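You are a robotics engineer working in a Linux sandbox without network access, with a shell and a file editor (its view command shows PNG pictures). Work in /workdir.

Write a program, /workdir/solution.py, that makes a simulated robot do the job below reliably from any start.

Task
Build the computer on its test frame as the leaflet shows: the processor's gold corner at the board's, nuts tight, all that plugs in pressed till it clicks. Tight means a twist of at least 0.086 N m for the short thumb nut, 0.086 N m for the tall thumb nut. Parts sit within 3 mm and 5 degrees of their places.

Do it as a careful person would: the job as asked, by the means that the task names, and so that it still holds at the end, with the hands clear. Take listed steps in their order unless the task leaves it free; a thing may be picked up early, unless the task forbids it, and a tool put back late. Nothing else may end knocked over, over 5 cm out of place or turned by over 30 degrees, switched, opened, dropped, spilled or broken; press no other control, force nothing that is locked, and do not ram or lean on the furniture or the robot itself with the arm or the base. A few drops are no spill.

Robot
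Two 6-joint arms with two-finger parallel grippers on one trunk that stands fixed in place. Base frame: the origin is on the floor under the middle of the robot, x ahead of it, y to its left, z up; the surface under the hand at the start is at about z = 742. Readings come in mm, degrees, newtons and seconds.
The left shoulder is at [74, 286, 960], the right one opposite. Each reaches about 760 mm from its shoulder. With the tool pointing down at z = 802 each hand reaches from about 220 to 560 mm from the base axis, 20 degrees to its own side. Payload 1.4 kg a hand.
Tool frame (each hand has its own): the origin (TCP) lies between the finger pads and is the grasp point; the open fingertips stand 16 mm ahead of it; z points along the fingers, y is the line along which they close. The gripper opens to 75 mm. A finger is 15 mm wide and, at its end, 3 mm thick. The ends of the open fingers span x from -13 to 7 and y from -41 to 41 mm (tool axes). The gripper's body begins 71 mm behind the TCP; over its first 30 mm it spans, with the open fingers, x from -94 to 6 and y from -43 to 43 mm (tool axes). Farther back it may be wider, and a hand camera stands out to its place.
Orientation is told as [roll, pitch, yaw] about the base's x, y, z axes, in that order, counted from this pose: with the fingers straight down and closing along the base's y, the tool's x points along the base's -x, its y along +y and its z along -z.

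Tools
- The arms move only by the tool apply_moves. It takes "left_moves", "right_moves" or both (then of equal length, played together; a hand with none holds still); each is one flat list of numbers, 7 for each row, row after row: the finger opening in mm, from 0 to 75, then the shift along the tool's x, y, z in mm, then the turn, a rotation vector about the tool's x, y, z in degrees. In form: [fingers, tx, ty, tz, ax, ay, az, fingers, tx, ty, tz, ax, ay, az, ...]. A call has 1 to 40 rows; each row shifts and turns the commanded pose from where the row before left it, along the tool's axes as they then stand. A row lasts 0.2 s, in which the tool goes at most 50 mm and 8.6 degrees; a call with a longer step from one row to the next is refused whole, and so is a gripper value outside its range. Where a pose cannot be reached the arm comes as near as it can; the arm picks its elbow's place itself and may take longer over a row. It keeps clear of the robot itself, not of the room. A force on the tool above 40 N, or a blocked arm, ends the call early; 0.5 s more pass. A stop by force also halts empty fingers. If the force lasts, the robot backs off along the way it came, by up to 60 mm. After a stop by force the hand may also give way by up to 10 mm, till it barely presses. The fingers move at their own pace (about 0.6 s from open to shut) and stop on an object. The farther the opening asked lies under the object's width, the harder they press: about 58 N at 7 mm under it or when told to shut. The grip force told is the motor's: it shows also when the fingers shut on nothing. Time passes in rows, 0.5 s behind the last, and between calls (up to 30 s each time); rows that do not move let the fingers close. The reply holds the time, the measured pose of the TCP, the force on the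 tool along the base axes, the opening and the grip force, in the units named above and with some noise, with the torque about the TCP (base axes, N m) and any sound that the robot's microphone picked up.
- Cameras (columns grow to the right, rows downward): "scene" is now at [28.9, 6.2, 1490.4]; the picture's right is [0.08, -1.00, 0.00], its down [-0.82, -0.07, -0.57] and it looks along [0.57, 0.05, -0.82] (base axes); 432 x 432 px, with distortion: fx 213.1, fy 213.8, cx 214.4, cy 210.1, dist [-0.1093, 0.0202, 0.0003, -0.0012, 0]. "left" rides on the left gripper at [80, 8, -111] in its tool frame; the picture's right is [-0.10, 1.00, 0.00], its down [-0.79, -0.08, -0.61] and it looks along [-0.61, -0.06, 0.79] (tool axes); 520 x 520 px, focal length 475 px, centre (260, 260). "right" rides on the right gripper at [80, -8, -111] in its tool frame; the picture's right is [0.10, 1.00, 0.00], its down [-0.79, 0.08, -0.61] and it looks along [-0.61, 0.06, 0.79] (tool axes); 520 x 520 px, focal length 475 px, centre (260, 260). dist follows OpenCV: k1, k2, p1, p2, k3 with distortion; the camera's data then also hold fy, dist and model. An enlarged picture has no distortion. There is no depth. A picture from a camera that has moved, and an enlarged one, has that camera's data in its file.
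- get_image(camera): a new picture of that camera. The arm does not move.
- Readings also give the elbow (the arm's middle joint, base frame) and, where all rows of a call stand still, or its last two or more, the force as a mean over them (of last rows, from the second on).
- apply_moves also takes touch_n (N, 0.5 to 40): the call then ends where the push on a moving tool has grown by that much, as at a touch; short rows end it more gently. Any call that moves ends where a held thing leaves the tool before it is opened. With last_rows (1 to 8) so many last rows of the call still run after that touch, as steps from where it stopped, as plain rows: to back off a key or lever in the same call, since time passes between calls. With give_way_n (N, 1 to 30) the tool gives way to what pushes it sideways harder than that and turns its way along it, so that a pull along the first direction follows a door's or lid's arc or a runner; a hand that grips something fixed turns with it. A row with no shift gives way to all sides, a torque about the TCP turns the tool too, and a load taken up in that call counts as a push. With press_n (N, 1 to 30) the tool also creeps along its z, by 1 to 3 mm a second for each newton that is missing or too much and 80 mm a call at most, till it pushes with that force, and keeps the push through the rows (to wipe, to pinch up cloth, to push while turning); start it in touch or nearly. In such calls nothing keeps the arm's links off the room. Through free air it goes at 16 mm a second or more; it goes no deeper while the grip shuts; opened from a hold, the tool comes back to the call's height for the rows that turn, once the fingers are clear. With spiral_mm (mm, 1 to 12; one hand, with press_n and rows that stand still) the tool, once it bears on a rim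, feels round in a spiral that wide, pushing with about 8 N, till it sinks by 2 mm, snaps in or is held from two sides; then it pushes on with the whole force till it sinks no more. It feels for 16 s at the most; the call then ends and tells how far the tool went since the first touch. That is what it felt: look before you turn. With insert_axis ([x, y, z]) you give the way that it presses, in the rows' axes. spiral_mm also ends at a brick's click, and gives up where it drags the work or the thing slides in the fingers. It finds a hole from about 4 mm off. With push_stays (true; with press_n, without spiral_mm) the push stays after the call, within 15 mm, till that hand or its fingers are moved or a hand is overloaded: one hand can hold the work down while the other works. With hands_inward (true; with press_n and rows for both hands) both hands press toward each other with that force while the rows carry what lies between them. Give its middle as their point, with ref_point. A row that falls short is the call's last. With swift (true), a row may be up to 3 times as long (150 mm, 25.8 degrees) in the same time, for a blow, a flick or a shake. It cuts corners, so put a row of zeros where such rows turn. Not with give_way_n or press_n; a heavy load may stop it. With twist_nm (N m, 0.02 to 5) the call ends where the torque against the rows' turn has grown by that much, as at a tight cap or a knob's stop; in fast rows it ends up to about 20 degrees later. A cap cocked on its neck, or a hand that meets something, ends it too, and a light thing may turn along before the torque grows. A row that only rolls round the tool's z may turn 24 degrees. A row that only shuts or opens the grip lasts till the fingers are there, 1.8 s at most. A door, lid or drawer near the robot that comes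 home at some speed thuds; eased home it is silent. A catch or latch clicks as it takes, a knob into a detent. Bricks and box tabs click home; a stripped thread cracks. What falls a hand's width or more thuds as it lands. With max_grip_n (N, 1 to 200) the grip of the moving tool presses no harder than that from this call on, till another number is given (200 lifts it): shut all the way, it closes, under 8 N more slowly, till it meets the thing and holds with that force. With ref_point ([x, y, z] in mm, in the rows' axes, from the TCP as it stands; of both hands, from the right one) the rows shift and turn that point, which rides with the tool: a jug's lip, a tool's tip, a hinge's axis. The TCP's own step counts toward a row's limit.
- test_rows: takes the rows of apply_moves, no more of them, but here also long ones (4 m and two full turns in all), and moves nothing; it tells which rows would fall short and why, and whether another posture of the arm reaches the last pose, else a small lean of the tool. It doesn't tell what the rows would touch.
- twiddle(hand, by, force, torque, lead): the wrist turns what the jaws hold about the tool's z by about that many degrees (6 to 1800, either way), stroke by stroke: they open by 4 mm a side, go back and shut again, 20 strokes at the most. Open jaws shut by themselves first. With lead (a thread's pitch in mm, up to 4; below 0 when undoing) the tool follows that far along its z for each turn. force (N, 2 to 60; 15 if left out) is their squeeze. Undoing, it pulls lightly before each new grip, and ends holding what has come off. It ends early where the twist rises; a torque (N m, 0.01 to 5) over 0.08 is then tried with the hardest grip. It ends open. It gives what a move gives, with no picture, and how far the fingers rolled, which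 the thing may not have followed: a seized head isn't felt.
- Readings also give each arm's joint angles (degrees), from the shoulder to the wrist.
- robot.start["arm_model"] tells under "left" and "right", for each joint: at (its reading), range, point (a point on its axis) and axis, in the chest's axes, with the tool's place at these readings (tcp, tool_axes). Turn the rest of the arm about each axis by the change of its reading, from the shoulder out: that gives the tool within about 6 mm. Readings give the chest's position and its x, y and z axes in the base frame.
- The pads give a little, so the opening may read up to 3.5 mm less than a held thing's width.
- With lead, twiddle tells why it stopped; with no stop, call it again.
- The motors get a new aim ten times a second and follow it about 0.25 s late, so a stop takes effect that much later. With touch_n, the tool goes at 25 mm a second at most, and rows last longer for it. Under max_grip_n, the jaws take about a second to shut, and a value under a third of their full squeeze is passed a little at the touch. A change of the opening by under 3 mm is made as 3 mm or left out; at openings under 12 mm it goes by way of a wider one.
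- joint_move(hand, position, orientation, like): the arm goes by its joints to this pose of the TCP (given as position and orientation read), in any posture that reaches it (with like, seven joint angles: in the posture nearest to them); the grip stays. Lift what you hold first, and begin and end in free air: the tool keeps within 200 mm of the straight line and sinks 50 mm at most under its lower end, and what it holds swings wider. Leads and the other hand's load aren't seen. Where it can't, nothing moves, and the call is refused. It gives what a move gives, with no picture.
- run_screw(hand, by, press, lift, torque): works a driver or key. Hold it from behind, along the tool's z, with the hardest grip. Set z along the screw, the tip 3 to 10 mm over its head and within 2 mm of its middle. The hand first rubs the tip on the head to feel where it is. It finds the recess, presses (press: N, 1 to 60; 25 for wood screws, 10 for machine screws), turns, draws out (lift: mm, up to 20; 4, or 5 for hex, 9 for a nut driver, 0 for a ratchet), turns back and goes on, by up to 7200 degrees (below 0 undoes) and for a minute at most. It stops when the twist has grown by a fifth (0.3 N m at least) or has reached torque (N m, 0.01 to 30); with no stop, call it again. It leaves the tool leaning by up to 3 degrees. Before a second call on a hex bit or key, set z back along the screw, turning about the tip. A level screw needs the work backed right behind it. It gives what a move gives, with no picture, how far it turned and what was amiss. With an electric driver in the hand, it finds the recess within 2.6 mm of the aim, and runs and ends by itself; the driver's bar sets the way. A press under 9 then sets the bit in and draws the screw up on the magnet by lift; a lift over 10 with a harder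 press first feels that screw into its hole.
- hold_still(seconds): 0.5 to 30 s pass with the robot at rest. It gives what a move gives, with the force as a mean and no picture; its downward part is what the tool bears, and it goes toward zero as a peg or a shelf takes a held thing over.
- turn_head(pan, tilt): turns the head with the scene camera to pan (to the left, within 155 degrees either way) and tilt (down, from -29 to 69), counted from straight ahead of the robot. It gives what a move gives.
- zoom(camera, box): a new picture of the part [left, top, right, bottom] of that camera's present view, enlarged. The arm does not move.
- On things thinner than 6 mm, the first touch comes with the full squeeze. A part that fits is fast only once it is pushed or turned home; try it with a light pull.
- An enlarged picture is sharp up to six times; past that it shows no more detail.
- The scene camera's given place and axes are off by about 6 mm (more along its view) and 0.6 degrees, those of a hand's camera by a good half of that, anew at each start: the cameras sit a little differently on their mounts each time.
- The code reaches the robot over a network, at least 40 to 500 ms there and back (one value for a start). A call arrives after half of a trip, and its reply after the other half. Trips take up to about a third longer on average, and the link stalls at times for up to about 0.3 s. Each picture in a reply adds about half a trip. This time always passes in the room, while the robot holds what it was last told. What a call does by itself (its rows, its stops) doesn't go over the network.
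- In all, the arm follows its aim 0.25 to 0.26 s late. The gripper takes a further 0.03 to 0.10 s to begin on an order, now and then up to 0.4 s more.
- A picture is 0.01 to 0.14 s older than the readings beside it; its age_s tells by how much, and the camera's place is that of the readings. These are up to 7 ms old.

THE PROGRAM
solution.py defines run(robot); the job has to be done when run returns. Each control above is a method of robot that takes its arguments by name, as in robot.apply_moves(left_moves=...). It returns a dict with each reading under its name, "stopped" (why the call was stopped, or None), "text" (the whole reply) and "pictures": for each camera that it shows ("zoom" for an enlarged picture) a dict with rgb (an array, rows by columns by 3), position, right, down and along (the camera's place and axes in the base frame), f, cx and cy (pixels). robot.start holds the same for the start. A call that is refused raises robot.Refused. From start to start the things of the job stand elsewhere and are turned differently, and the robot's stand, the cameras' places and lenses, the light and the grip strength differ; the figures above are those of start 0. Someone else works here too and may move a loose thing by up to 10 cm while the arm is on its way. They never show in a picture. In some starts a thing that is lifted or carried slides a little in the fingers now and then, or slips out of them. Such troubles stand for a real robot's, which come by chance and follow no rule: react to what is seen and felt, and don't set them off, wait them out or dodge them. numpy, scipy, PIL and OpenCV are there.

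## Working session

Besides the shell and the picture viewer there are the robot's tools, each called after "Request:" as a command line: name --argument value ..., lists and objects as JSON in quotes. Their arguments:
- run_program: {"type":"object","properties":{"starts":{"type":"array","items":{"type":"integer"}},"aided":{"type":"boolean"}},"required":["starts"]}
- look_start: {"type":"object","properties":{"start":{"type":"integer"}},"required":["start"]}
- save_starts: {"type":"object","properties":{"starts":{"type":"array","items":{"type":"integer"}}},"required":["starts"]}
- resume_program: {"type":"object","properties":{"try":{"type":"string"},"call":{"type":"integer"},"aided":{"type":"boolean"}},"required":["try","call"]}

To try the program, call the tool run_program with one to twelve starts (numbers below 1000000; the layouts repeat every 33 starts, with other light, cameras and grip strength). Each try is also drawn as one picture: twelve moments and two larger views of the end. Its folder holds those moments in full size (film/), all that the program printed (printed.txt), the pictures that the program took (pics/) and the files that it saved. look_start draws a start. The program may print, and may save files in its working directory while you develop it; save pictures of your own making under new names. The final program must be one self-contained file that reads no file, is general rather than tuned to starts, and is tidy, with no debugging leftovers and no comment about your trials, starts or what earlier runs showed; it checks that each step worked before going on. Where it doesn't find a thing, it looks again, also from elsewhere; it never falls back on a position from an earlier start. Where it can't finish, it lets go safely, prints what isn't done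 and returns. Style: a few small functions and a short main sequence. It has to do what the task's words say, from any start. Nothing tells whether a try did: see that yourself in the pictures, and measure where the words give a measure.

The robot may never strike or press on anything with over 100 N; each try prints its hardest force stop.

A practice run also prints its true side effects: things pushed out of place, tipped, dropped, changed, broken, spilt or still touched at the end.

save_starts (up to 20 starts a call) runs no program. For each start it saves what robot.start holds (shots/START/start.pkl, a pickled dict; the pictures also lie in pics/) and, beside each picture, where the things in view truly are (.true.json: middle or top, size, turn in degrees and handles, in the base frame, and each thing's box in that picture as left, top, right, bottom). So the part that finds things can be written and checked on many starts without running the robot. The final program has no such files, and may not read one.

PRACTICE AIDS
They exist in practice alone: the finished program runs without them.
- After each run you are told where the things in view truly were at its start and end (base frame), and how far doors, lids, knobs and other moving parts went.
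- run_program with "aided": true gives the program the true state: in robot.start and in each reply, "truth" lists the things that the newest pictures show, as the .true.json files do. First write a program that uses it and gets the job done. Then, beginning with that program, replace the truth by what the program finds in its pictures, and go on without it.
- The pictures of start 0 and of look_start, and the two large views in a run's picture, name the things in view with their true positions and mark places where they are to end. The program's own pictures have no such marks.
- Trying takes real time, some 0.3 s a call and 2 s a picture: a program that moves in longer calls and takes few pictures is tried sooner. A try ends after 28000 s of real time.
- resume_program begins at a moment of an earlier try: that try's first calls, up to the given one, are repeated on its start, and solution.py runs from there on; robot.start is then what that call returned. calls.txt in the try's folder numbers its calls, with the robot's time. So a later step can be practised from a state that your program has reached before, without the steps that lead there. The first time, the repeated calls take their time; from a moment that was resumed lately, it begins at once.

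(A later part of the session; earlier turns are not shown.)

```bash
cd /workdir && cat src/10_geom.py src/20_models.py src/25_parts.py
```

```text
"""Builds the computer on its test frame."""
import collections
import contextlib
import functools
import itertools
import re

import cv2
import numpy as np
from scipy.spatial import ConvexHull
from scipy.spatial.transform import Rotation

# ---------------------------------------------------------------- poses (4 x 4, mm and degrees)

inv, norm = np.linalg.inv, np.linalg.norm
X, Y, Z = np.eye(3)


def shift(x=0., y=0., z=0.):
    pose = np.eye(4)
    pose[:3, 3] = x, y, z
    return pose


def turn(x=0., y=0., z=0.):
    pose = np.eye(4)
    pose[:3, :3] = cv2.Rodrigues(np.radians([x, y, z]))[0]
    return pose


def turn_of(pose):
    return Rotation.from_matrix(pose[:3, :3]).as_rotvec(degrees=True)


def yaw_of(pose):
    return np.degrees(np.arctan2(pose[1, 0], pose[0, 0]))


def tilt_of(pose):
    return np.degrees(np.arccos(np.clip(pose[2, 2], -1, 1)))


def apply(pose, points):
    return np.asarray(points, float) @ pose[:3, :3].T + pose[:3, 3]


def about(point, step):
    """The motion that turns by step[3:] about the point and shifts by step[:3]."""
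    return shift(*(point + step[:3])) @ turn(*step[3:]) @ shift(*-point)


def step_to(a, b):
    """Shift and turn, in the outer axes, that lead from pose a to pose b."""
    return np.r_[b[:3, 3] - a[:3, 3], turn_of(b @ inv(a))]


def unit(v):
    return v / np.maximum(norm(v, axis=-1, keepdims=True), 1e-9)


# ---------------------------------------------------------------- shapes, made of convex solids

class Solid:
    def __init__(self, points, colour):
        self.points, self.colour = np.array(points, float), np.array(colour, float)
        self.box = np.array(list(itertools.product(*zip(self.points.min(0), self.points.max(0)))))
        hull = ConvexHull(self.points)
        self.planes = np.unique(hull.equations.round(5) + 0., axis=0)
        normal = hull.equations[:, :3]
        edges = [(np.delete(hull.simplices[f], k), normal[[f, g]]) for f, row in enumerate(hull.neighbors)
                 for k, g in enumerate(row) if f < g and normal[f] @ normal[g] < .9999]
        self.edges, self.faces = map(np.array, zip(*edges))

    def moved(self, pose):
        return Solid(apply(pose, self.points), self.colour)


def block(x0, x1, y0, y1, z0, z1, colour):
    return [Solid(list(itertools.product((x0, x1), (y0, y1), (z0, z1))), colour)]


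def box(x, y, width, depth, z0, z1, colour):
    return block(x - width / 2, x + width / 2, y - depth / 2, y + depth / 2, z0, z1, colour)


def rod(x, y, width, z0, z1, colour, top=None, sides=16):
    a = np.arange(sides) * 2 * np.pi / sides
    return [Solid([(x + d / 2 * np.cos(t), y + d / 2 * np.sin(t), z)
                   for d, z in ((width, z0), (top or width, z1)) for t in a], colour)]


def pin(x, y, width, z0, z1, colour):
    return rod(x, y, width, z0, z1 - width / 4, colour) + rod(x, y, width, z1 - width / 4, z1, colour, width / 2)


def slot(x, y, width, depth, z0, z1, wall, colour):
    return sum((box(x + s * (width - wall) / 2, y, wall, depth, z0, z1, colour)
                + box(x, y + s * (depth - wall) / 2, width - 2 * wall, wall, z0, z1, colour) for s in (-1, 1)), [])


def plate(outline, z0, z1, colour):
    return [Solid([(x, y, z) for z in (z0, z1) for x, y in outline], colour)]


def dots(solids, spacing):
    """Points spread over the edges and faces of a shape."""
    found = []
    for solid in solids:
        for corners in solid.points[ConvexHull(solid.points).simplices]:
            n = int(norm(corners - corners[[1, 2, 0]], axis=1).max() / spacing * 1.5) + 1
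            found += [np.array([(i, j, n - i - j) for i in range(n + 1) for j in range(n + 1 - i)]) @ corners / n]
    found = np.concatenate(found)
    corners = np.concatenate([solid.points for solid in solids])
    return np.r_[corners, found[np.unique(np.round(found / spacing), axis=0, return_index=True)[1]]]


def distance_to(solids, points):
    """How far the points are from a shape, at least; negative inside it."""
    return np.min([(points @ s.planes[:, :3].T + s.planes[:, 3]).max(-1) for s in solids], 0)


def placed(pose, solids):
    return [solid.moved(pose) for solid in solids]


# ---------------------------------------------------------------- the things (x to the right, y to the back, as on the leaflet)

GREEN, RED, WHITE, BLACK, BLUE = (45, 105, 60), (175, 40, 35), (225, 222, 212), (42, 42, 44), (40, 75, 160)
STEEL, BRASS, ORANGE, YELLOW = (165, 170, 175), (175, 140, 50), (215, 115, 40), (230, 205, 45)
GREY, MAT, SHADE, MIRROR = (185, 185, 187), (85, 140, 185), (9, 9, 9), (60, 95, 70)
DARK, COPPER, ZINC, TEAL, NAVY = (62, 64, 70), (205, 135, 60), (150, 152, 155), (65, 130, 135), (45, 60, 120)

HOLES = (-75.1, 75.3), (75.2, 75.3), (-63.1, -77), (45.1, -77)
SOCKET = shift(12, -11.7)
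BOARD_SHAPE = (box(0, 0, 170, 170, -1.7, 0, GREEN) + sum((rod(x, y, 4.9, -1, .05, BLACK) for x, y in HOLES), [])
         + block(-42, 58, 60.4, 84.4, 0, 32.3, MIRROR) + block(-42, 58, 60.4, 84.4, 32.3, 32.8, STEEL)
         + slot(-46.1, -11.8, 8.3, 140, 0, 6, 1.7, RED) + slot(72.2, -11.8, 8.3, 140, 0, 6, 1.7, RED)
         + slot(-78.2, -7.8, 8.3, 90, 0, 7.9, 1.7, WHITE) + slot(-22, 40.3, 28.3, 7.8, 0, 6.9, 1.6, BLUE)
         + slot(-18, -73.9, 26.1, 9.1, 0, 6.9, 1.6, BLACK)
         + rod(46.1, 42.3, 10.2, 0, 1.8, WHITE) + rod(46.1, 42.3, 2.7, 1.8, 7, BRASS)
         + plate([(-20.2, -28.4), (-20.2, -44), (-4.6, -44)], 0, .1, YELLOW)
         + sum((rod(-33.1, y, 5.9, 0, 6.4, MIRROR) + rod(-33.1, y, 5.9, 6.4, 6.7, GREY) for y in (-19.8, -10.8, -1.8, 7.2)), [])
         + placed(SOCKET, box(0, 0, 44.7, 44.7, 0, 2.7, BLACK))
         + sum((placed(SOCKET @ turn(0, 0, a), box(0, 20.8, 44.7, 3.1, 2.7, 5.3, WHITE)
                       + box(20.8, 15.1, 3.1, 8.3, 2.7, 5.3, WHITE) + box(-20.8, 15.1, 3.1, 8.3, 2.7, 5.3, WHITE)
                       + rod(0, 45, 8, 0, 6.5, MIRROR) + rod(0, 45, 8, 6.5, 6.8, STEEL) + rod(0, 45, 4, 6.8, 16.5, GREY))
                for a in (0, 180)), []))

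BOARD_SEAT = shift(-38.8, 4.4, 14.5)
FRAME = (block(-153.5, 156.3, -109.8, 109.8, -2.6, 0, (150, 150, 158))
         + placed(BOARD_SEAT, sum((rod(x, y, 8.4, -14.5, -1.7, BRASS) + pin(x, y, 3.9, -1.7, top, BRASS)
                                   for (x, y), top in zip(HOLES, (7.3, 3, 3, 7.3))), []))
         + sum((rod(x, 100.1, 10.2, 0, 12.1, BRASS) + pin(x, 100.1, 5.9, 12.1, 19.3, BRASS) for x in (-144, 144)), [])
         + slot(78.1, -37.1, 14.2, 77.3, 0, 25.4, 1.8, ORANGE) + slot(78.1, 47.1, 14.2, 77.3, 0, 25.4, 1.8, ORANGE)
         + slot(128.1, 4.9, 47.7, 157.4, 0, 14.3, 2.4, (20, 20, 20)) + slot(102.1, -97.3, 22.6, 15.2, 0, 12, 4.2, BLUE)
         + rod(68, -97.3, 15.7, 0, 8.3, BLACK) + rod(68, -97.3, 10.8, 8.3, 10, GREY))


def tray(x0, x1, y0, y1):
    return block(x0, x1, y0, y1, -3, 0, GREY) + block(x0 + 1, x1 - 1, y0 + 1, y1 - 1, -6, -3, BLACK)


LEFT_TRAY = (tray(-100, 100, -260, 90) + box(-55, 0, 10, 140, 0, 14, ZINC) + box(55, 0, 10, 140, 0, 14, ZINC)
             + rod(55, -172, 3, 0, 4.6, ZINC, sides=8) + box(55, -230, 24, 24, 0, 8, ZINC)
             + sum((rod(x, -125, 3.6, 0, 10.6, ZINC, sides=8) + rod(x, -230, 3.6, 0, 4.7, ZINC, sides=8) for x in (-75, -25)), [])
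             + slot(55, -122, 19, 11.5, 0, 11, 2, ZINC) + slot(-10, -178, 29, 8, 0, 10.6, 2, ZINC)
             + slot(-70, -178, 27, 10.2, 0, 7, 2, ZINC))
RIGHT_TRAY = (tray(-20, 190, -175, 195) + slot(90, 0, 21.5, 137, 0, 24, 2, ZINC)
              + sum((slot(x, 0, 12.8, 139.8, 0, 18, 2, ZINC) + slot(x * 45 / 42, 145, 13.9, 77, 0, 20, 2, ZINC) for x in (0, 42)), []))

# The mat in the base's axes, from its front left corner, and the room to keep out of beside and behind it.
TABLE_TOP, MAT_WIDTH, MAT_DEPTH = 742, 821, 448
TABLE = (block(0, 600, -MAT_WIDTH, 0, -20, 0, MAT) + block(0, 600, 0, 400, -20, 0, (140, 140, 150))
         + block(62, 400, 20, 400, 0, 33, ORANGE) + block(MAT_DEPTH + 39, 650, -MAT_WIDTH, 400, 0, 200, WHITE)
         + sum((block(MAT_DEPTH + d, 600, -415, 30, 0, 1.7 * d + 25, WHITE) for d in (0, 15, 30, 45)), []))

# The robot's chest overhangs the table; the fingertips may go under it as long as they stay below a height.
CHEST_FRONT, CHEST_TOP, UNDER_CHEST = 168, 852, 772
CHEST = block(0, CHEST_FRONT, -420, 420, 795, CHEST_TOP, DARK) + sum((rod(60, y, 138, CHEST_TOP, 1000, DARK) for y in (-300, 300)), [])
TIP = 16.3


def taper(*levels):
    """A shape through rectangles that are given as (z, xs, ys)."""
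    rings = [[(x, y, z) for x in xs for y in ys] for z, xs, ys in levels]
    return [Solid(a + b, SHADE) for a, b in zip(rings, rings[1:])]


# A finger as the cameras see it, and the room that it takes.
FINGER = taper((13.7, (-6, 6), (0, 2.9)), (-11.7, (-27.3, 5.6), (.6, 7.6)), (-51, (-65.5, 6.4), (3.4, 23.3)), (-70, (-84, 9), (3.4, 23.3)))
FINGER_BULK = taper((TIP, (-7, 7), (0, 3)), (10, (-9, 7), (0, 3.2)), (-11.7, (-29, 7), (.6, 7.8)), (-38, (-58, 7), (2.5, 18.5)),
                    (-48, (-82, 7), (3.4, 22.5)), (-59, (-97, 8), (3.4, 26)), (-70, (-99, 9), (3.4, 28)))
FINGERS = FINGER, placed(np.diag([1., -1, 1, 1]), FINGER)
PALM = block(-96, 11, -50, 50, -100, -70, SHADE) + taper((-47, (-80, -70), (-47, 47)), (-59, (-97, -70), (-47, 47)), (-70, (-99, -70), (-47, 47)))
WRIST = rod(-44, 0, 70, -200, -100, SHADE, sides=8) + block(0, 96, -22, 22, -128, -97, SHADE)
MOUNT = {'left': shift(80.05, 8.1, -111.3) @ turn(-28.48, -31.42, 91.8),
         'right': shift(80.35, -8.15, -111.75) @ turn(-30.56, -27.75, 81.11)}


def gripper(pose, gap):
    return [(FINGERS[0], pose @ shift(y=gap / 2)), (FINGERS[1], pose @ shift(y=-gap / 2)), (PALM, pose)]


class Kind:
    """A kind of part, with its origin under its middle.

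    folds: how many turns about its z leave it as it is. pinches: where it can be taken, as (point, closing axis, width).
    rests: the poses in which it can lie on a level top. entry: how far above its seat it first touches.
    clicks: whether it plugs in. twins: the turns after which only its colours tell that it has been turned. weight: in N."""

    def __init__(self, name, solids, folds, pinches, rests, entry, clicks=True, twins=(), weight=0.):
        self.name, self.solids, self.pinches, self.entry = name, solids, pinches, entry
        self.clicks, self.twins, self.weight = clicks, twins, weight
        self.turns = np.array([turn(z=a) for a in np.arange(folds) * 360 / folds])
        self.points = np.concatenate([solid.points for solid in solids])
        self.dots, self.sole = dots(solids, 6), self.points[self.points[:, 2] < self.points[:, 2].min() + .3]
        corners = self.points[ConvexHull(self.points).vertices]
        self.feet = np.r_[corners[::len(corners) // 24 + 1], self.dots[::len(self.dots) // 30 + 1]]
        self.middle, self.size = (self.points.min(0) + self.points.max(0)) / 2, norm(np.ptp(self.points, axis=0))
        self.ups = np.concatenate([(rest @ self.turns)[:, 2, :3] for rest in [UP, *rests]])
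        self.rests = [shift(*-apply(rest, self.middle)[:2], -apply(rest, self.points)[:, 2].min()) @ rest for rest in rests]

    def within(self, points):
        low, high = points.min(0), points.max(0)
        near = [solid for solid in self.solids if (solid.box[0] < high).all() and (solid.box[-1] > low).all()]
        return distance_to(near or self.solids[:1], points) < 0


def nut(name, height, lean, entry, colour):
    solids = rod(0, 0, 10, 0, height - 11, colour) + rod(0, 0, 16, height - 11, height, colour) + rod(0, 0, 4.6, -.1, height + .1, BLACK)
    pinches = [((0, 0, height - 5), Y, 16)] + [((0, 0, z), Y, 10) for z in (.5, 11, 20) if z < height - 11]
    pinches += [((0, 0, height / 2), Z, height)]
    return Kind(name, solids, 24, pinches, [UP, turn(y=90 - lean), OVER], entry, False)


UP, OVER, FLAT, FLIPPED = turn(), turn(y=180), turn(y=90), turn(y=-90)
BOARD = Kind('main board', BOARD_SHAPE, 1, [((8, 72.4, 22), Y, 24), ((12, -11.7, 3.2), Y, 44.7), ((12, 3.4, 3.2), X, 44.7)],
             [UP], 6.6, False, weight=3.7)
NUTS = SHORT_NUT, TALL_NUT = nut('short thumb nut', 20, 0, 7.1, BRASS), nut('tall thumb nut', 42, 5, 6.4, BLUE)
PROCESSOR = Kind('processor', box(0, 0, 37.6, 37.6, 0, 1, GREEN) + box(0, 0, 36, 36, 1, 4, GREY) + box(7, 7, 10.2, 10.2, 4, 4.1, (115, 115, 118))
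                 + plate([(-17, -17), (-17, -2.8), (-2.8, -17)], 4, 4.1, YELLOW),
                 1, [((0, 0, z), axis, 37) for z in (1.6, 2.4) for axis in (X, Y)], [UP, OVER], 2.4, False, [turn(z=a) for a in (90, 180, 270)])
BEEPER = Kind('beeper', rod(0, 0, 12, 0, 16, BLACK) + rod(0, 0, 9, 16, 16.1, WHITE), 24,
              [((0, 0, z), Y, 12) for z in (10, 1, -1.5)] + [((0, 0, 8), Z, 16)], [UP, FLAT, OVER], 5.2, twins=[shift(z=16) @ OVER])
CARD = Kind('wireless card', box(0, 0, 1.7, 22, 0, 7, BRASS) + box(0, 0, 1.7, 22, 7, 30, BLUE) + box(0, 0, 3.3, 18.2, 11.3, 25.6, GREY),
            2, [((0, 0, 21), X, 3.3), ((0, 0, 21), Y, 22)], [FLAT], 6.5)
CELL = Kind('coin cell', placed(shift(z=10) @ turn(y=90), rod(0, 0, 20, -1.6, 1.6, GREY, sides=20)),
            2, [((0, 0, 14), X, 3.2), ((0, 0, 10), Y, 20)], [FLAT], 6.5)
MEMORY = Kind('memory module', box(0, 0, 1.3, 132.6, 0, 6.7, BRASS) + box(0, 0, 6, 132.6, 6.7, 32.9, RED) + box(0, 0, 6, 120.2, 32.9, 36.6, WHITE),
              2, [((0, y, 27.5), X, 6) for y in (0, -45, 45)] + [((0, y, 18.5), Z, 37) for y in (-40, 40)], [FLAT], 5.6)
COOLER = Kind('finned cooler', box(0, 0, 15.8, 105.7, 0, 2.2, COPPER) + box(0, 0, 58, 58, 3, 27.7, STEEL)
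              + sum((rod(0, 45 * s, 5.5, 0, 2.3, DARK) + rod(25 * s, 25 * s, 3, 27.7, 34.5, GREY, sides=8) for s in (-1, 1)), []),
              2, [((*off * np.cross(axis, Z)[:2], 17), axis, 58) for axis in (X, Y) for off in (0, -18, 18)], [UP], 8.5, False)
FAN = Kind('cooler fan', box(0, 0, 60, 60, 0, 15, BLACK) + rod(0, 0, 54, -.05, 15.05, (150, 80, 35), sides=20) + rod(0, 0, 25, 1, 15.1, ORANGE)
           + sum((rod(x, y, 5, -.1, 15.1, SHADE, sides=8) for x in (-25.2, 25.2) for y in (-25.2, 25.2)), []),
           4, [((0, y, 8), X, 60) for y in (0, -20, 20)], [UP, OVER], 6.8)
GRAPHICS = Kind('graphics card', box(0, 0, 1.8, 130, 8, 69, NAVY) + block(-13.6, -.9, -60, 60, 10, 66.6, DARK)
                + box(0, 0, 1.7, 84, 0, 8, BRASS) + box(-7.35, 0, 4.2, 99, 66.6, 66.7, (100, 180, 235)),
                1, [((-6.35, y, 56), X, 14.5) for y in (0, -40, 40)] + [((-6.35, y, 38.5), Z, 60) for y in (-53, 53)]
                + [((-7, y, 38.3), Z, 56.6) for y in (-30, 0, 30)], [FLAT, FLIPPED], 7.5, weight=1.5)
SUPPLY = Kind('power supply', box(0, 0, 40, 149.4, 0, 81, DARK), 2, [((0, y, 66), X, 40) for y in (0, -45, 45)], [UP], 14.3, False, weight=5.8)
DRIVE = Kind('solid state drive', box(0, 0, 6.6, 69.7, 0, 100, BLACK) + box(0, 0, 6.8, 56.5, 40, 54.4, GREY) + box(0, 0, 6.8, 56.5, 54.4, 92.3, TEAL),
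             2, [((0, 0, z), X, 7) for z in (86, 50)] + [((0, 0, 60), Y, 70)], [FLAT], 25.4)
AERIAL = Kind('aerial', rod(0, 0, 12, 0, 21, BLACK) + rod(0, 0, 12, 21, 106.5, BLACK, 7.7) + rod(0, 0, 7.7, 106.5, 108, BLACK, 4.5),
              24, [((0, 0, z), Y, 13 - z / 20) for z in (95, 65, 35)], [turn(y=91)], 6.3)
STICK = Kind('boot stick', box(0, 0, 4.5, 12, 0, 13, STEEL) + box(0, 0, 8, 17.3, 13, 50, YELLOW),
             2, [((0, 0, z), axis, width) for z in (41, 22) for axis, width in ((X, 8), (Y, 17.3))], [FLAT], 12)
POSTS = [(*apply(BOARD_SEAT, (x, y, 0))[:2], 6) for x, y in HOLES] + [(x, 100.1, 6) for x in (-144, 144)]
TEST_FRAME = Kind('test frame', FRAME, 1, [(post, axis, 8.5 + 2 * (post[1] > 100)) for post in POSTS for axis in (X, Y)]
                  + [((78.1, y, 16), X, 14.1) for y in (-50, 60)], [UP], 0, False)

# Where the parts stand on the trays.
LEFT_HOMES = [(BOARD, shift(z=15.7)), (PROCESSOR, shift(55, -230, 8) @ turn(z=90)), (STICK, shift(55, -122) @ turn(z=90)),
              (CARD, shift(-10, -178) @ turn(z=90)), (CELL, shift(-70, -178) @ turn(z=90))]
RIGHT_HOMES = [(MEMORY, shift()), (MEMORY, shift(42)), (GRAPHICS, shift(96.6)), (DRIVE, shift(0, 145)), (DRIVE, shift(45, 145)),
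               (AERIAL, shift(105, 160)), (AERIAL, shift(160, 160))]
STRAYS = [SUPPLY, FAN, COOLER, TALL_NUT, TALL_NUT, SHORT_NUT, SHORT_NUT, BEEPER]

# The leaflet's steps: each part, whether it goes on the board or on the frame, and its seat there.
STEPS = [(BOARD, False, BOARD_SEAT), *[(SHORT_NUT, False, BOARD_SEAT @ shift(*HOLES[k])) for k in (0, 3)],
         (PROCESSOR, True, SOCKET @ shift(z=3.4)), (BEEPER, True, shift(46.1, 42.3, 1.8)),
         (CARD, True, shift(-22, 40.3, .4) @ turn(z=90)), (CELL, True, shift(-18, -73.9) @ turn(z=90)),
         (MEMORY, True, shift(-46.1, -11.8, .4)), (MEMORY, True, shift(72.2, -11.8, .4)), (COOLER, True, SOCKET @ shift(z=8)),
         (TALL_NUT, True, SOCKET @ shift(0, 45, 10.2)), (TALL_NUT, True, SOCKET @ shift(0, -45, 10.2)),
         (FAN, True, SOCKET @ shift(z=35.5)), (GRAPHICS, True, shift(-78.2, -7.8, .4)), (SUPPLY, False, shift(128.1, 4.9)),
         (DRIVE, False, shift(78.1, 47.1)), (DRIVE, False, shift(78.1, -37.1)), (STICK, False, shift(102.1, -97.3) @ turn(z=90)),
         (AERIAL, False, shift(-144, 100.1, 12.1)), (AERIAL, False, shift(144, 100.1, 12.1))]
```

```bash
cd /workdir && cat src/30_vision.py src/40_kin.py
```

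```text
# ---------------------------------------------------------------- seeing: shapes fitted to the edges in pictures

class View:
    """A picture with its camera, that camera's pose and the pose that the robot tells for it."""

    def __init__(self, picture, camera):
        u, _, v = np.linalg.svd(np.stack([picture[k] for k in ('right', 'down', 'along')], 1))
        self.told = shift(*picture['position'])
        self.told[:3, :3] = u @ v
        self.camera, self.pose, self.placed = camera, camera.pose(), False
        self.f, self.centre = picture['f'], np.array([picture['cx'], picture['cy']]) + PIXEL
        self.rgb = cv2.GaussianBlur(np.float32(picture['rgb']), (0, 0), .7)
        self.size = np.array(self.rgb.shape[1::-1])

    def project(self, points):
        p = (points - self.pose[:3, 3]) @ self.pose[:3, :3]
        return self.centre + self.f * p[..., :2] / np.maximum(p[..., 2:], 1.), p[..., 2]

    def rays(self, pixels):
        flat = (np.asarray(pixels) - self.centre) / self.f
        return np.concatenate([flat, np.ones_like(flat[..., :1])], -1) @ self.pose[:3, :3].T

    def on_level(self, pixels, z):
        rays = self.rays(pixels)
        return self.pose[:3, 3] + rays * (z - self.pose[2, 3]) / rays[..., 2:]

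    def shows(self, pixels, margin=2):
        return ((pixels > margin) & (pixels < self.size - 1 - margin)).all(-1)


PIXEL = -.5


def read_at(image, pixels):
    return cv2.remap(image, np.float32(pixels), None, cv2.INTER_LINEAR, borderMode=cv2.BORDER_REPLICATE)


def cast(view, scene, pixels):
    """Depth, number of the body and colour that the scene, a list of (solids, pose), shows at these pixels."""
    rays = view.rays(pixels)
    nearness, owner, colour = np.zeros(len(rays)), np.full(len(rays), -1), np.zeros((len(rays), 3))
    for number, (solids, pose) in enumerate(scene):
        eye, local = apply(inv(pose), view.pose[:3, 3]), rays @ pose[:3, :3]
        corners, depth = view.project(apply(pose, [solid.box for solid in solids]))
        low, high, cut = corners.min(1), corners.max(1), depth.min(1) <= 1
        overlaps = ((low <= pixels.max(0)) & (high >= pixels.min(0))).all(1)
        for k in np.flatnonzero((depth.max(1) > 1) & (cut | overlaps)):
            solid, (u, v) = solids[k], pixels.T
            chosen = np.flatnonzero(cut[k] | (u >= low[k, 0]) & (u <= high[k, 0]) & (v >= low[k, 1]) & (v <= high[k, 1]))
            side = solid.planes[:, :3] @ eye + solid.planes[:, 3] + 1e-9
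            if not len(chosen) or side.max() < 0:
                continue
            w = -(solid.planes[:, :3] / side[:, None]) @ local[chosen].T
            front = w[side > 0]
            hit = front.min(0) > np.maximum(w[side < 0].max(0), nearness[chosen])
            up = (solid.planes[side > 0, :3] @ pose[2, :3])[front[:, hit].argmin(0)]
            chosen = chosen[hit]
            nearness[chosen], owner[chosen] = front[:, hit].min(0), number
            colour[chosen] = solid.colour * (.7 + .3 * up[:, None])
    return 1 / np.maximum(nearness, 1e-5), owner, colour


def outline(view, bodies, others=(), spacing=5.):
    """Points on the bodies' visible edges, with each edge's normal in the picture, the colours on both sides,
    whether both are known, and whether the normal points out of the body (1), into it (-1) or neither."""
    ends, who = [], []
    for number, (solids, pose) in enumerate(bodies):
        eye = apply(inv(pose), view.pose[:3, 3])
        for solid in solids:
            edge = solid.points[solid.edges]
            front = (solid.faces * (eye - edge[:, :1])).sum(2) > 0
            sharp = (solid.faces[:, 0] * solid.faces[:, 1]).sum(1) < .7
            keep = (front[:, 0] != front[:, 1]) | (front[:, 0] & sharp)
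            ends.append(apply(pose, edge[keep]))
            who += [number] * keep.sum()
    ends, who = np.concatenate(ends), np.array(who)
    depth, span = np.maximum(view.project(ends)[1].mean(1), 60), ends[:, 1] - ends[:, 0]
    count = np.cumsum((norm(np.cross(span, unit(ends.mean(1) - view.pose[:3, 3])), axis=1) + .1 * norm(span, axis=1)) * view.f / depth / spacing)
    marks = np.arange(.5, count[-1])
    index = np.searchsorted(count, marks)
    part = 1 - (count[index] - marks) / np.diff(count, prepend=0)[index]
    points = ends[index, 0] + part[:, None] * span[index]
    pixels, depth = view.project(points)
    tangent = view.project(points + .1 * unit(span[index]))[0] - pixels
    keep = view.shows(pixels) & (depth > 20) & (norm(tangent, axis=1) > .03 * view.f / np.maximum(depth, 20))
    if not keep.any():
        return np.zeros((0, 3)), np.zeros((0, 2)), np.zeros((2, 0, 3)), np.zeros(0, bool), np.zeros(0)
    points, pixels, depth, who = points[keep], pixels[keep], depth[keep], who[index][keep]
    normals = unit(tangent[keep])[:, ::-1] * [1, -1]
    far, owner, colour = (v.reshape(2, len(points), *v.shape[1:]) for v in cast(
        view, list(bodies) + list(others), np.concatenate([pixels - 1.2 * normals, pixels + 1.2 * normals])))
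    slack = 1 + 6 * depth / view.f
    hidden = (far < depth - 3 * slack).any(0) | ((owner != who) & (owner >= 0) & (far < depth - slack)).any(0)
    inside = (owner == who) & (abs(far - depth) < 3 * slack)
    keep = ~hidden & inside.any(0) & (norm(colour[1] - colour[0], axis=1) > 8)
    return points[keep], normals[keep], colour[:, keep], (owner >= 0).all(0)[keep], [1., -1] @ inside[:, keep]


def edge_evidence(view, pixels, normals, colours, known, reach):
    """Along each normal, the offsets of the picture's edges and how well each suits the expected colours."""
    offsets = np.arange(-reach - 2., reach + 3)
    strip = read_at(view.rgb, pixels[:, None] + offsets[:, None] * normals[:, None])
    change = (strip[:, 2:] - strip[:, :-2]) / (12 + (strip[:, 2:] + strip[:, :-2]).mean(2, keepdims=True) * .06)
    expected = unit(colours[1] - colours[0])[:, None]
    size, fitting = norm(change, axis=2), (change * expected).sum(2)
    strength = np.where(known[:, None], np.maximum(.7 * fitting + .3 * size, .25 * size), size)
    before, here, after = strength[:, :-2], strength[:, 1:-1], strength[:, 2:]
    peak = (here > before) & (here >= after)
    fine = .5 * (after - before) / np.maximum(2 * here - before - after, 1e-6)
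    return offsets[2:-2] + peak * fine, peak * here ** 2 / (here ** 2 + .5)


def slopes(view, points, normals, pivot):
    """How far each edge moves in the picture per mm of shift and per degree of turn about the pivot."""
    pixels, depth = view.project(points)
    push = np.c_[view.f * normals, -((pixels - view.centre) * normals).sum(1)] / depth[:, None] @ view.pose[:3, :3].T
    return np.c_[push, np.radians(np.cross(points - pivot, push))]


def fit(view, bodies, others, pivot, spread, reaches, start, spacing):
    """The motion about the pivot that lays the bodies on their edges, its information matrix and each edge's support.

    The spread is the covariance of that motion beforehand. The bodies may look a little thicker or thinner than they are."""
    prior = np.diag([0] * 6 + [SWELL ** -2.]) + np.pad(inv(spread), (0, 1))
    total, information, support = np.zeros(6) if start is None else start, prior, np.zeros(0)
    for reach in reaches:
        motion = about(pivot, total)
        points, normals, colours, known, outward = outline(view, [(s, motion @ p) for s, p in bodies], others, spacing)
        if len(points) < 5:
            return total, inv(spread), np.zeros(0)
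        pixels, depth = view.project(points)
        slope = np.c_[slopes(view, points, normals, pivot + total[:3]), outward * view.f / depth]
        offsets, quality = edge_evidence(view, pixels, normals, colours, known, reach)
        step, rows = np.zeros(7), np.arange(len(points))
        for width in np.geomspace(reach * .7, max(1., reach / 5), 8):
            weight = quality / (1 + ((offsets - (slope @ step)[:, None]) / width) ** 2) ** 2
            best = weight.argmax(1)
            support = weight[rows, best]
            weighted = slope.T * support / (width ** 2 * max(2, len(rows) / 100))
            information = weighted @ slope + prior
            step = np.linalg.solve(information, weighted @ offsets[rows, best] - prior[:, :6] @ total)
        total = np.r_[total[:3] + step[:3], turn_of(turn(*step[3:6]) @ turn(*total[3:]))]
    return total, inv(inv(information)[:6, :6]), support


def orientation_field(view, blur):
    """Per pixel, the doubled angle of the edge there as a vector that is the longer the clearer the edge."""
    gx, gy = (cv2.Sobel(view.rgb, cv2.CV_32F, *d) / (48 + .24 * view.rgb.mean(2, keepdims=True)) for d in ((1, 0), (0, 1)))
    xx, yy, xy = (gx * gx).sum(2), (gy * gy).sum(2), (gx * gy).sum(2)
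    return cv2.GaussianBlur(np.dstack([xx - yy, 2 * xy]) / (xx + yy + 1)[..., None], (0, 0), blur)


def colour_match(seen, expected):
    """From 0 to 1, how well colours agree when light and shade are allowed for."""
    seen, expected = np.log(seen + 25), np.log(expected + 25)
    gap = seen - expected
    level = gap.mean(-1)
    return np.exp(-((gap - level[..., None]) ** 2).sum(-1) / .12 - level ** 2 / .5)


def slide(field, pixels, weights, reach):
    """The mean of weights times field over the pixels, for every shift of them by up to reach."""
    padded = np.pad(field, ((reach, reach), (reach, reach), (0, 0)))
    total = np.zeros((2 * reach + 1, 2 * reach + 1), np.float32)
    for (u, v), w in zip(np.rint(pixels).astype(int), np.float32(weights)):
        total += padded[v:v + 2 * reach + 1, u:u + 2 * reach + 1] @ w
    return total / max(len(pixels), 1)


def candidates(view, points, normals, pivot, spread, reach, count):
    """The likeliest motions about the pivot, from sliding these edges over the picture and turning them as is most in doubt."""
    field, found = orientation_field(view, 2.), []
    slope = np.array([slopes(view, points, np.tile(d, (len(points), 1)), pivot) for d in np.eye(2)])
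    slope, warp = np.concatenate(slope), np.concatenate(slope - slope.mean(1, keepdims=True))
    gain = np.linalg.solve(slope.T @ slope / len(slope) + inv(spread), slope.T / len(slope))
    root = np.linalg.cholesky(spread)
    _, sizes, modes = np.linalg.svd(warp @ root / len(points) ** .5, full_matrices=False)
    notch, turns = root @ modes[0] * 6 / sizes[0], min(int(sizes[0] / 2.4 + .5), 12)
    for start in notch * np.arange(-turns, turns + 1)[:, None]:
        pixels = view.project(apply(about(pivot, start), points))[0]
        seen = view.shows(pixels)
        x, y = (normals[seen] @ turn(z=-start[3:] @ view.pose[:3, 2])[:2, :2]).T
        score = slide(field, pixels[seen], np.c_[x * x - y * y, 2 * x * y], reach)
        for v, u in np.argwhere((score == cv2.dilate(score, np.ones((9, 9)))) & (score > max(.6 * score.max(), 0))):
            step = start + gain @ np.repeat([u - reach, v - reach], len(points))
            found.append((score[v, u] * (1 - .3 * np.hypot(u - reach, v - reach) ** 2 / reach ** 2), step))
    return [step for _, step in sorted(found, key=lambda f: -f[0])[:count]]


def locate(view, bodies, others, pivot, spread):
    """Like fit, with a search first where the bodies may be more than a few pixels from where they are expected."""
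    points, normals, *_ = outline(view, bodies, others)
    if len(points) < 6:
        return np.zeros(6), inv(spread), np.zeros(0)
    every = slice(None, None, 1 + len(points) // 250)
    slope = slopes(view, points[every], normals[every], pivot)
    reach = int(min(2.8 * np.percentile((slope @ spread * slope).sum(1), 90) ** .5, 110))
    starts = [None] + (candidates(view, points[every], normals[every], pivot, spread, reach, 3) if reach > 8 else [])
    spacing = np.clip(len(points) / 30, 2.5, 7)
    tries = [fit(view, bodies, others, pivot, spread, (8, 5), start, spacing) for start in starts]
    best = max(tries, key=lambda t: t[2].sum() / max(len(t[2]), 3.5 * len(points) / spacing) - .003 * t[0] @ inv(spread) @ t[0])
    return fit(view, bodies, others, pivot, spread, (4, 3), best[0], min(spacing, 4))


# ---------------------------------------------------------------- the arms' geometry

SIDE = {'left': 1, 'right': -1}
RANGES = np.array([[-148, 173], [-88, 118], [25, 172], [-88, 88], [2, 178], [-118, 118]])
STIFFNESS = np.array([80, 80, 80, 12, 10, 10])  # N m per radian
DRAG = np.array([.13, .38, .14, .08, .27, .15])  # degrees by which friction holds each joint back


def joints_for(side, poses):
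    """The six joint angles that put the tool at a pose (or at each of many); the arm is stretched out where it is too far."""
    s, x, y, z = SIDE[side], poses[..., :3, 0], poses[..., :3, 1], poses[..., :3, 2]
    wrist = poses[..., :3, 3] - 166.4 * z - 44 * x - [60, 300 * s, 960]
    heading = np.arctan2(wrist[..., 1], wrist[..., 0])
    ahead = unit(wrist * [1, 1, 0])
    pitch = np.arctan2((z * ahead).sum(-1), z[..., 2]) % (2 * np.pi)
    r, h = (wrist * ahead).sum(-1) - 20 - 73.8 * np.sin(pitch), wrist[..., 2] - 73.8 * np.cos(pitch)
    bend = np.arccos(np.clip((r * r + h * h - 264 ** 2 - 252.2 ** 2) / (2 * 264 * 252.2), -1, np.cos(np.radians(12))))
    shoulder = np.arctan2(r, h) - np.arctan2(252.2 * np.sin(bend), 264 + 252.2 * np.cos(bend))
    elbow = bend + np.radians(13.76)
    k = np.cos(pitch)[..., None] * ahead - np.sin(pitch)[..., None] * Z
    sway = np.arcsin(np.clip(np.cross(ahead, z)[..., 2], -1, 1))
    return np.degrees(np.stack([-s * heading, shoulder, elbow, pitch - shoulder - elbow, np.pi / 2 + s * sway,
                                s * np.arctan2((k * y).sum(-1), (k * x).sum(-1))], -1))


def strain(joints):
    """A cost that grows as the joints near the ends of their ranges; infinite where they leave no room for corrections."""
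    room = np.minimum(joints - RANGES[:, 0], RANGES[:, 1] - joints)
    return np.where(room.min(-1) < 4, np.inf, (6 / np.maximum(room, 4) ** 2 * [4, 4, 30, 4, 4, 4]).sum(-1))


def chain(side, joints):
    """The tool's pose at these joint angles (or at each set of many), and each joint's place and axis."""
    s, angles = SIDE[side], np.moveaxis(np.radians(joints - np.array([0, 0, 0, 0, 90, 0])), -1, 0)[..., None, None]
    pose, places, axes = shift(60, 300 * s, 960) + 0 * angles[0], [], []
    for offset, axis, angle in zip((0 * X, 20 * X, 264 * Z, 245 * Z - 60 * X, 73.8 * Z, 0 * X), (-s * Z, Y, Y, Y, -s * X, -s * Z), angles):
        (x, y, z), pose = axis, pose @ shift(*offset)
        places.append(pose[..., :3, 3])
        axes.append(pose[..., :3, :3] @ axis)
        skew = np.array([[0, -z, y, 0], [z, 0, -x, 0], [-y, x, 0, 0], [0, 0, 0, 0]])
        pose = pose @ (np.eye(4) + np.sin(angle) * skew + (1 - np.cos(angle)) * (skew @ skew))
    return pose @ shift(44, 0, 166.4), np.stack(places, -2), np.stack(axes, -2)


def jacobian(side, joints):
    """Shift (mm) and turn (degrees) of the tool per degree of each joint."""
    pose, places, axes = chain(side, joints)
    return np.c_[np.radians(np.cross(axes, pose[:3, 3] - places)), axes].T


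def lead(side, joints, force, point):
    """By how many degrees the commanded joints have to lead the joints for the hand to push with a force at a point."""
    _, places, axes = chain(side, joints)
    return np.degrees(np.cross(axes, point - places) @ force / 1000 / STIFFNESS)
```

```bash
cd /workdir && cat src/50_world.py src/57_room.py
```

```text
# ---------------------------------------------------------------- what is where: one Kalman filter over things, hands and cameras

def lever(point, pivot):
    """Restates a small motion about a point as one about the pivot."""
    matrix = np.eye(6)
    matrix[:3, 3:] = np.radians(np.cross(np.eye(3), pivot - point)).T
    return matrix


def both(pose):
    return np.kron(np.eye(2), pose[:3, :3])


class Thing:
    """A shape whose pose is known, within some doubt, in the axes of the thing that carries it."""

    def __init__(self, world, name, solids, parent=None, local=None, doubt=(0,) * 6):
        self.world, self.name, self.solids = world, name, solids
        self.parent, self.local = parent, np.eye(4) if local is None else local
        self.states = world.admit(self, doubt)

    def base(self):
        return self.parent.pose() if self.parent else np.eye(4)

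    def pose(self):
        return self.base() @ self.local

    def place(self):
        return self.pose()[:3, 3]

    def levers(self, pivot):
        """How the thing moves about the pivot with each of the filter's states."""
        matrix = self.parent.levers(pivot) if self.parent else np.zeros((6, len(self.world.doubt)))
        matrix[:, self.states] += lever(self.place(), pivot) @ both(self.base())
        return matrix

    def correct(self, change):
        self.local = about(self.local[:3, 3], change[self.states]) @ self.local

    def loosen(self, doubt, axes=None, pivot=None):
        """Adds doubt: mm and degrees along the axes of a pose (the base's if none), about a pivot (the thing's origin)."""
        spread = both(self.base()).T @ (np.eye(6) if pivot is None else lever(pivot, self.place()))
        spread = spread @ both(np.eye(4) if axes is None else axes) * doubt
        self.world.doubt[self.states, self.states] += spread @ spread.T

    def unsettle(self):
        """Allows for a push or a slip that has moved the thing."""
        if isinstance(self.parent, Hand):
            self.loosen((SLIDE, .3, SLIDE, 1, 12, 1), self.base(), self.parent.place())
        elif self.parent:
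            self.parent.unsettle()
        else:
            self.loosen((5, 5, .2, .05, .05, 2))

    def settle(self, parent, local, doubt):
        """Forgets where the thing was and takes it to be at this pose on the parent."""
        self.parent, self.local = parent, local
        self.world.doubt[self.states] = self.world.doubt[:, self.states] = 0
        self.loosen(doubt, self.pose())

    def hand_to(self, parent):
        """From now on the thing, where it is, moves with this parent (None: it stands on the table)."""
        pose, change = self.pose(), np.eye(len(self.world.doubt))
        relative = self.levers(pose[:3, 3]) - (parent.levers(pose[:3, 3]) if parent else 0)
        self.parent = parent
        self.local = inv(self.base()) @ pose
        change[self.states] = both(self.base()).T @ relative
        self.world.doubt = change @ self.world.doubt @ change.T

    def bodies(self):
        return [(self.solids, self.pose())] if self.solids else []

    def seen_bodies(self):
        return self.bodies()

    def rides_on(self, other):
        return self is other or bool(self.parent) and self.parent.rides_on(other)


class Hand(Thing):
    """A gripper. Its pose is the reading, corrected for errors of the tool, the joints, the stand and for passing play."""

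    PLAY = np.array([1.4, 1.4, 1.4, .25, .25, .25])
    DOUBT = np.r_[[2] * 3, [1.5] * 3, [.6, 1, 1, 2.5, 1.5, 2], [4] * 3, [.4] * 3, PLAY]

    def __init__(self, world, side):
        super().__init__(world, side, None, doubt=self.DOUBT)
        self.side, self.shoulder = side, np.array([60, 300 * SIDE[side], 960.])
        self.errors, self.gap, self.joints = np.zeros((4, 6)), 75., None
        self.camera = Thing(world, side, None, self, MOUNT[side], (3, 1.7, 3.7, .3, .3, .3))

    def take(self, reading):
        """Takes in a new reading; the farther the arm has gone, the less of its play is as it was."""
        if self.joints is not None:
            keep = np.exp(-norm(step_to(chain(self.side, self.joints)[0], reading) * [1, 1, 1, 3, 3, 3]) / 250)
            doubt, play = self.world.doubt, slice(self.states.stop - 6, self.states.stop)
            self.errors = self.errors * [[1], [1], [1], [keep]]
            doubt[play] *= keep
            doubt[:, play] *= keep
            doubt[play, play] += np.diag(self.PLAY ** 2 * (1 - keep ** 2))
        self.joints = joints_for(self.side, reading)
        self.local = self.pose_at(self.joints)

    def pose_at(self, joints):
        tool, offsets, stand, play = self.errors
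        pose = about(self.shoulder, stand) @ chain(self.side, joints + offsets)[0] @ about(0 * Z, tool)
        return about(pose[:3, 3], play) @ pose

    def joints_at(self, poses):
        """What the joints will read when the tool truly is at a pose, or at each of many."""
        tool, offsets, stand, play = self.errors
        plain = inv(about(0 * Z, play)) @ poses
        plain[..., :3, 3] = poses[..., :3, 3] - play[:3]
        return joints_for(self.side, inv(about(self.shoulder, stand)) @ plain @ inv(about(0 * Z, tool))) - offsets

    def levers(self, pivot):
        matrix = np.zeros((6, len(self.world.doubt)))
        matrix[:, self.states] = lever(self.place(), pivot) @ np.hstack(
            [both(self.local), jacobian(self.side, self.joints), lever(self.shoulder, self.place()), np.eye(6)])
        return matrix

    def unsettle(self):
        play = slice(self.states.stop - 6, self.states.stop)
        self.world.doubt[play, play] += np.diag(self.PLAY * 2) ** 2

    def forget(self):
        """Forgets what has been learnt of the errors."""
        self.world.doubt[self.states] = self.world.doubt[:, self.states] = self.errors[:] = 0
        self.world.doubt[self.states, self.states] = np.diag(self.DOUBT ** 2)
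        self.local = self.pose_at(self.joints)

    def correct(self, change):
        self.errors = self.errors + change[self.states].reshape(4, 6)
        self.local = self.pose_at(self.joints)

    def bodies(self):
        return gripper(self.local, self.gap)

    def seen_bodies(self):
        return self.bodies()[:2]


DEPTH, SECOND, HELD, STILL, SLIDE, LEAST, SWELL = .5, .1, 1.05, 1.35, 4.5, .17, .25


class World:
    FLOOR = np.diag([.15, .15, .15, .05, .05, .05]) ** 2

    def __init__(self):
        self.things, self.doubt = [], np.zeros((0, 0))

    def admit(self, thing, doubt):
        known = len(self.doubt)
        self.doubt = np.pad(self.doubt, (0, len(doubt)))
        self.doubt[known:, known:] = np.diag(np.square(doubt))
        self.things.append(thing)
        return slice(known, len(self.doubt))

    def bodies(self, without=()):
        return [body for thing in self.things if thing not in without for body in thing.bodies()]

    def spread(self, thing, other, pivot):
        """The levers and the covariance of one thing's motion against another's."""
        levers = thing.levers(pivot) - other.levers(pivot)
        return levers, levers @ self.doubt @ levers.T + self.FLOOR

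    def learn(self, levers, spread, motion, information):
        gain = self.doubt @ levers.T @ inv(spread)
        self.doubt = self.doubt - gain @ (spread - inv(information)) @ gain.T
        self.doubt = (self.doubt + self.doubt.T) / 2
        for thing in self.things:
            thing.correct(gain @ motion)

    def impose(self, thing, other, pose, doubt, axes):
        """Learns that a thing is at a pose, as seen from another, within a doubt along and about the axes of a third pose."""
        pivot, step = axes[:3, 3], pose @ inv(thing.pose())
        levers, spread = self.spread(thing, other, pivot)
        weight = both(axes) / np.square(doubt) @ both(axes).T
        information = weight + inv(spread)
        self.learn(levers, spread, np.linalg.solve(information, weight @ np.r_[apply(step, pivot) - pivot, turn_of(step)]), information)

    def remember(self):
        """Gives a function that undoes all that is learnt from now on."""
        doubt, states = self.doubt.copy(), [dict(vars(thing)) for thing in self.things]

        def undo():
            self.doubt = doubt
            for thing, state in zip(self.things, states):
                vars(thing).update(state)
        return undo

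    def match(self, view, thing, group, least):
        """Fits a group of things that move with one thing to a view, and learns from it if the edges are there. Gives their support."""
        view.pose, bodies = view.camera.pose(), [body for other in group for body in other.seen_bodies()]
        corners = np.concatenate([apply(pose, solid.box) for solids, pose in bodies for solid in solids])
        depth = np.r_[DEPTH * (corners.mean(0) - view.pose[:3, 3]) / norm(np.ptp(corners, axis=0)), 0, 0, 0]
        levers, spread = self.spread(thing, view.camera, thing.place())
        spread += np.outer(depth, depth)
        motion, information, support = locate(view, bodies, self.bodies(group), thing.place(), spread)
        if len(support) >= 12 and support.mean() > least:
            self.learn(levers, spread, motion, information)
        return support

    def observe(self, thing, *views, whole=None, least=.24):
        """Learns from some views where a thing is, with all that rides on it or on the whole.

        If its edges are few or a hand holds it, it may have moved: then it is also sought with more doubt, and the better result stands.
        Gives for each view whether it shows the thing, or None if too little of it is in sight."""
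        group, start = [other for other in self.things if other.rides_on(whole or thing)], self.remember()
        first = [self.match(view, thing, group, least) for view in views]
        counts = np.array([len(support) for support in first])
        merits = np.array([support.sum() for support in first]) / counts.clip(1)
        held = isinstance(thing.parent, Hand)
        if held or (merits[counts >= 12] < .42).any():
            keep = self.remember()
            start()
            for shaken in [thing] + [view.camera.parent for view in views if view.camera.parent and not view.placed]:
                shaken.unsettle()
            better = np.array([(support := self.match(view, thing, group, least + SECOND)).sum() / max(len(support), count, 1)
                               for view, count in zip(views, counts)])
            if (better - merits * (HELD if held else STILL))[counts >= 12].sum() > 0 and better.max() > least + SECOND:
                merits, least = better, least + SECOND
            else:
                keep()
        self.merits = merits
        for view, merit in zip(views, merits):
            view.pose, view.placed = view.camera.pose(), view.placed or merit > least
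        return [None if count < 12 else bool(merit > least) for merit, count in zip(merits, counts)]


# ---------------------------------------------------------------- room to move

FINGER_DOTS = [dots(FINGER_BULK[:2], 4), dots(FINGER_BULK[2:4], 10), dots(FINGER_BULK[4:], 20)]
PALM_DOTS, BODY_DOTS, WRIST_MIDDLE = dots(PALM, 12), dots(PALM + WRIST, 22), np.array([-44, 0, -100])


def opening_for(width):
    return float(np.clip(width + 11, 15, 75))


def hand_dots(gap):
    """Points on the gripper in three groups, from the fingertips back."""
    tips, middle, roots = (np.r_[p + gap / 2 * Y, p * [1, -1, 1] - gap / 2 * Y] for p in FINGER_DOTS)
    return tips, middle, np.r_[roots, BODY_DOTS]


def way_out(points):
    """The shift that brings all of these points out from under the chest."""
    return shift(x=np.max(CHEST_FRONT + 6 - points[points[:, 2] < 795, 0], initial=0))


def apart(first, second):
    """For pairs of tool poses, each given with its arm's shoulder, about how near the middles of the two arms come."""
    spines = []
    for shoulder, poses in (first, second):
        points = [poses[..., :3, :] @ (*WRIST_MIDDLE - back * Z, 1) for back in (0, 35, 70, 140)]
        elbow = .6 * shoulder + .4 * points[2] + 190 * Z
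        spines.append(np.stack(points + [points[3] + part * (elbow - points[3]) for part in (.25, .5, .75, 1)], -2))
    return norm(spines[0][..., None, :] - spines[1][..., None, :, :], axis=-1).min((-1, -2))


class Heights:
    """The height of everything on the table, as a map; whatever clears it can also be lifted straight up."""

    CORNER, CELL, SHAPE = np.array([0, -800]), 1.25, (680, 1280)

    def __init__(self, bodies):
        self.maps = {0: np.full(self.SHAPE, TABLE_TOP - 30, np.float32)}
        self.chest = np.float32(CHEST_TOP * any(solids is CHEST for solids, _ in bodies))
        for points in sorted((apply(pose, s.points) for solids, pose in bodies for s in solids if s is not CHEST[0]), key=lambda p: p[:, 2].max()):
            corners = cv2.convexHull(np.int32((points[:, :2] - self.CORNER)[:, ::-1] / self.CELL * 16))
            cv2.fillConvexPoly(self.maps[0], corners, float(points[:, 2].max()), shift=4)

    def at(self, points, margin=0):
        """The greatest height within the margin of each point; with a margin below 0, the least."""
        if margin not in self.maps:
            disc = cv2.getStructuringElement(cv2.MORPH_ELLIPSE, (2 * round(abs(margin) / self.CELL) + 1,) * 2)
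            self.maps[margin] = (cv2.dilate if margin > 0 else cv2.erode)(self.maps[0], disc)
        cells = np.clip((points[..., :2] - self.CORNER) / self.CELL + .5, 0, np.array(self.SHAPE) - 1).astype(int)
        chest = (points[..., 0] < CHEST_FRONT + margin) & (points[..., 2] > UNDER_CHEST) & (abs(points[..., 1]) < 425)
        return np.maximum(self.maps[margin][cells[..., 0], cells[..., 1]], chest * self.chest)

    def headroom(self, poses, points, margin):
        """For each pose, how far the points, taken that much wider, are above everything."""
        moved = np.float32(points) @ np.float32(poses[:, :3, :3]).transpose(0, 2, 1) + np.float32(poses[:, None, :3, 3])
        return (moved[..., 2] - self.at(moved, margin)).min(1)

    def sight(self, points, eyes):
        """Points on the lines of sight from some points to each of many eyes, and the share of the lines that is blocked."""
        lines = points[:, None] + unit(eyes - points.mean(0))[:, None, None] * np.arange(12, 200, 4)[:, None]
        return lines, (self.at(lines, 2) > lines[..., 2]).any(2).mean(1)

    def squeeze(self, poses, gap):
        """For each pose, a cost for how little room the gripper has there; infinite where it would touch."""
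        cost = np.zeros(len(poses))
        for points, least, margins, prices in zip(hand_dots(gap), (-.8, 2, 4), ((1.3, 4), (2.5, 5, 9), (4, 9, 18)), ((1.2,), (1.5, .7), (1.5, .7))):
            free = np.flatnonzero(np.isfinite(cost))
            room = self.headroom(poses[free], points, margins[0])
            cost[free] += np.where(room < least, np.inf, max(least, .4) / room.clip(.4) + (.4 - room).clip(0))
            free = free[room >= least]
            cost[free] += sum(price * (self.headroom(poses[free], points, margin) < min(least, 0)) for margin, price in zip(margins[1:], prices))
        return cost
```

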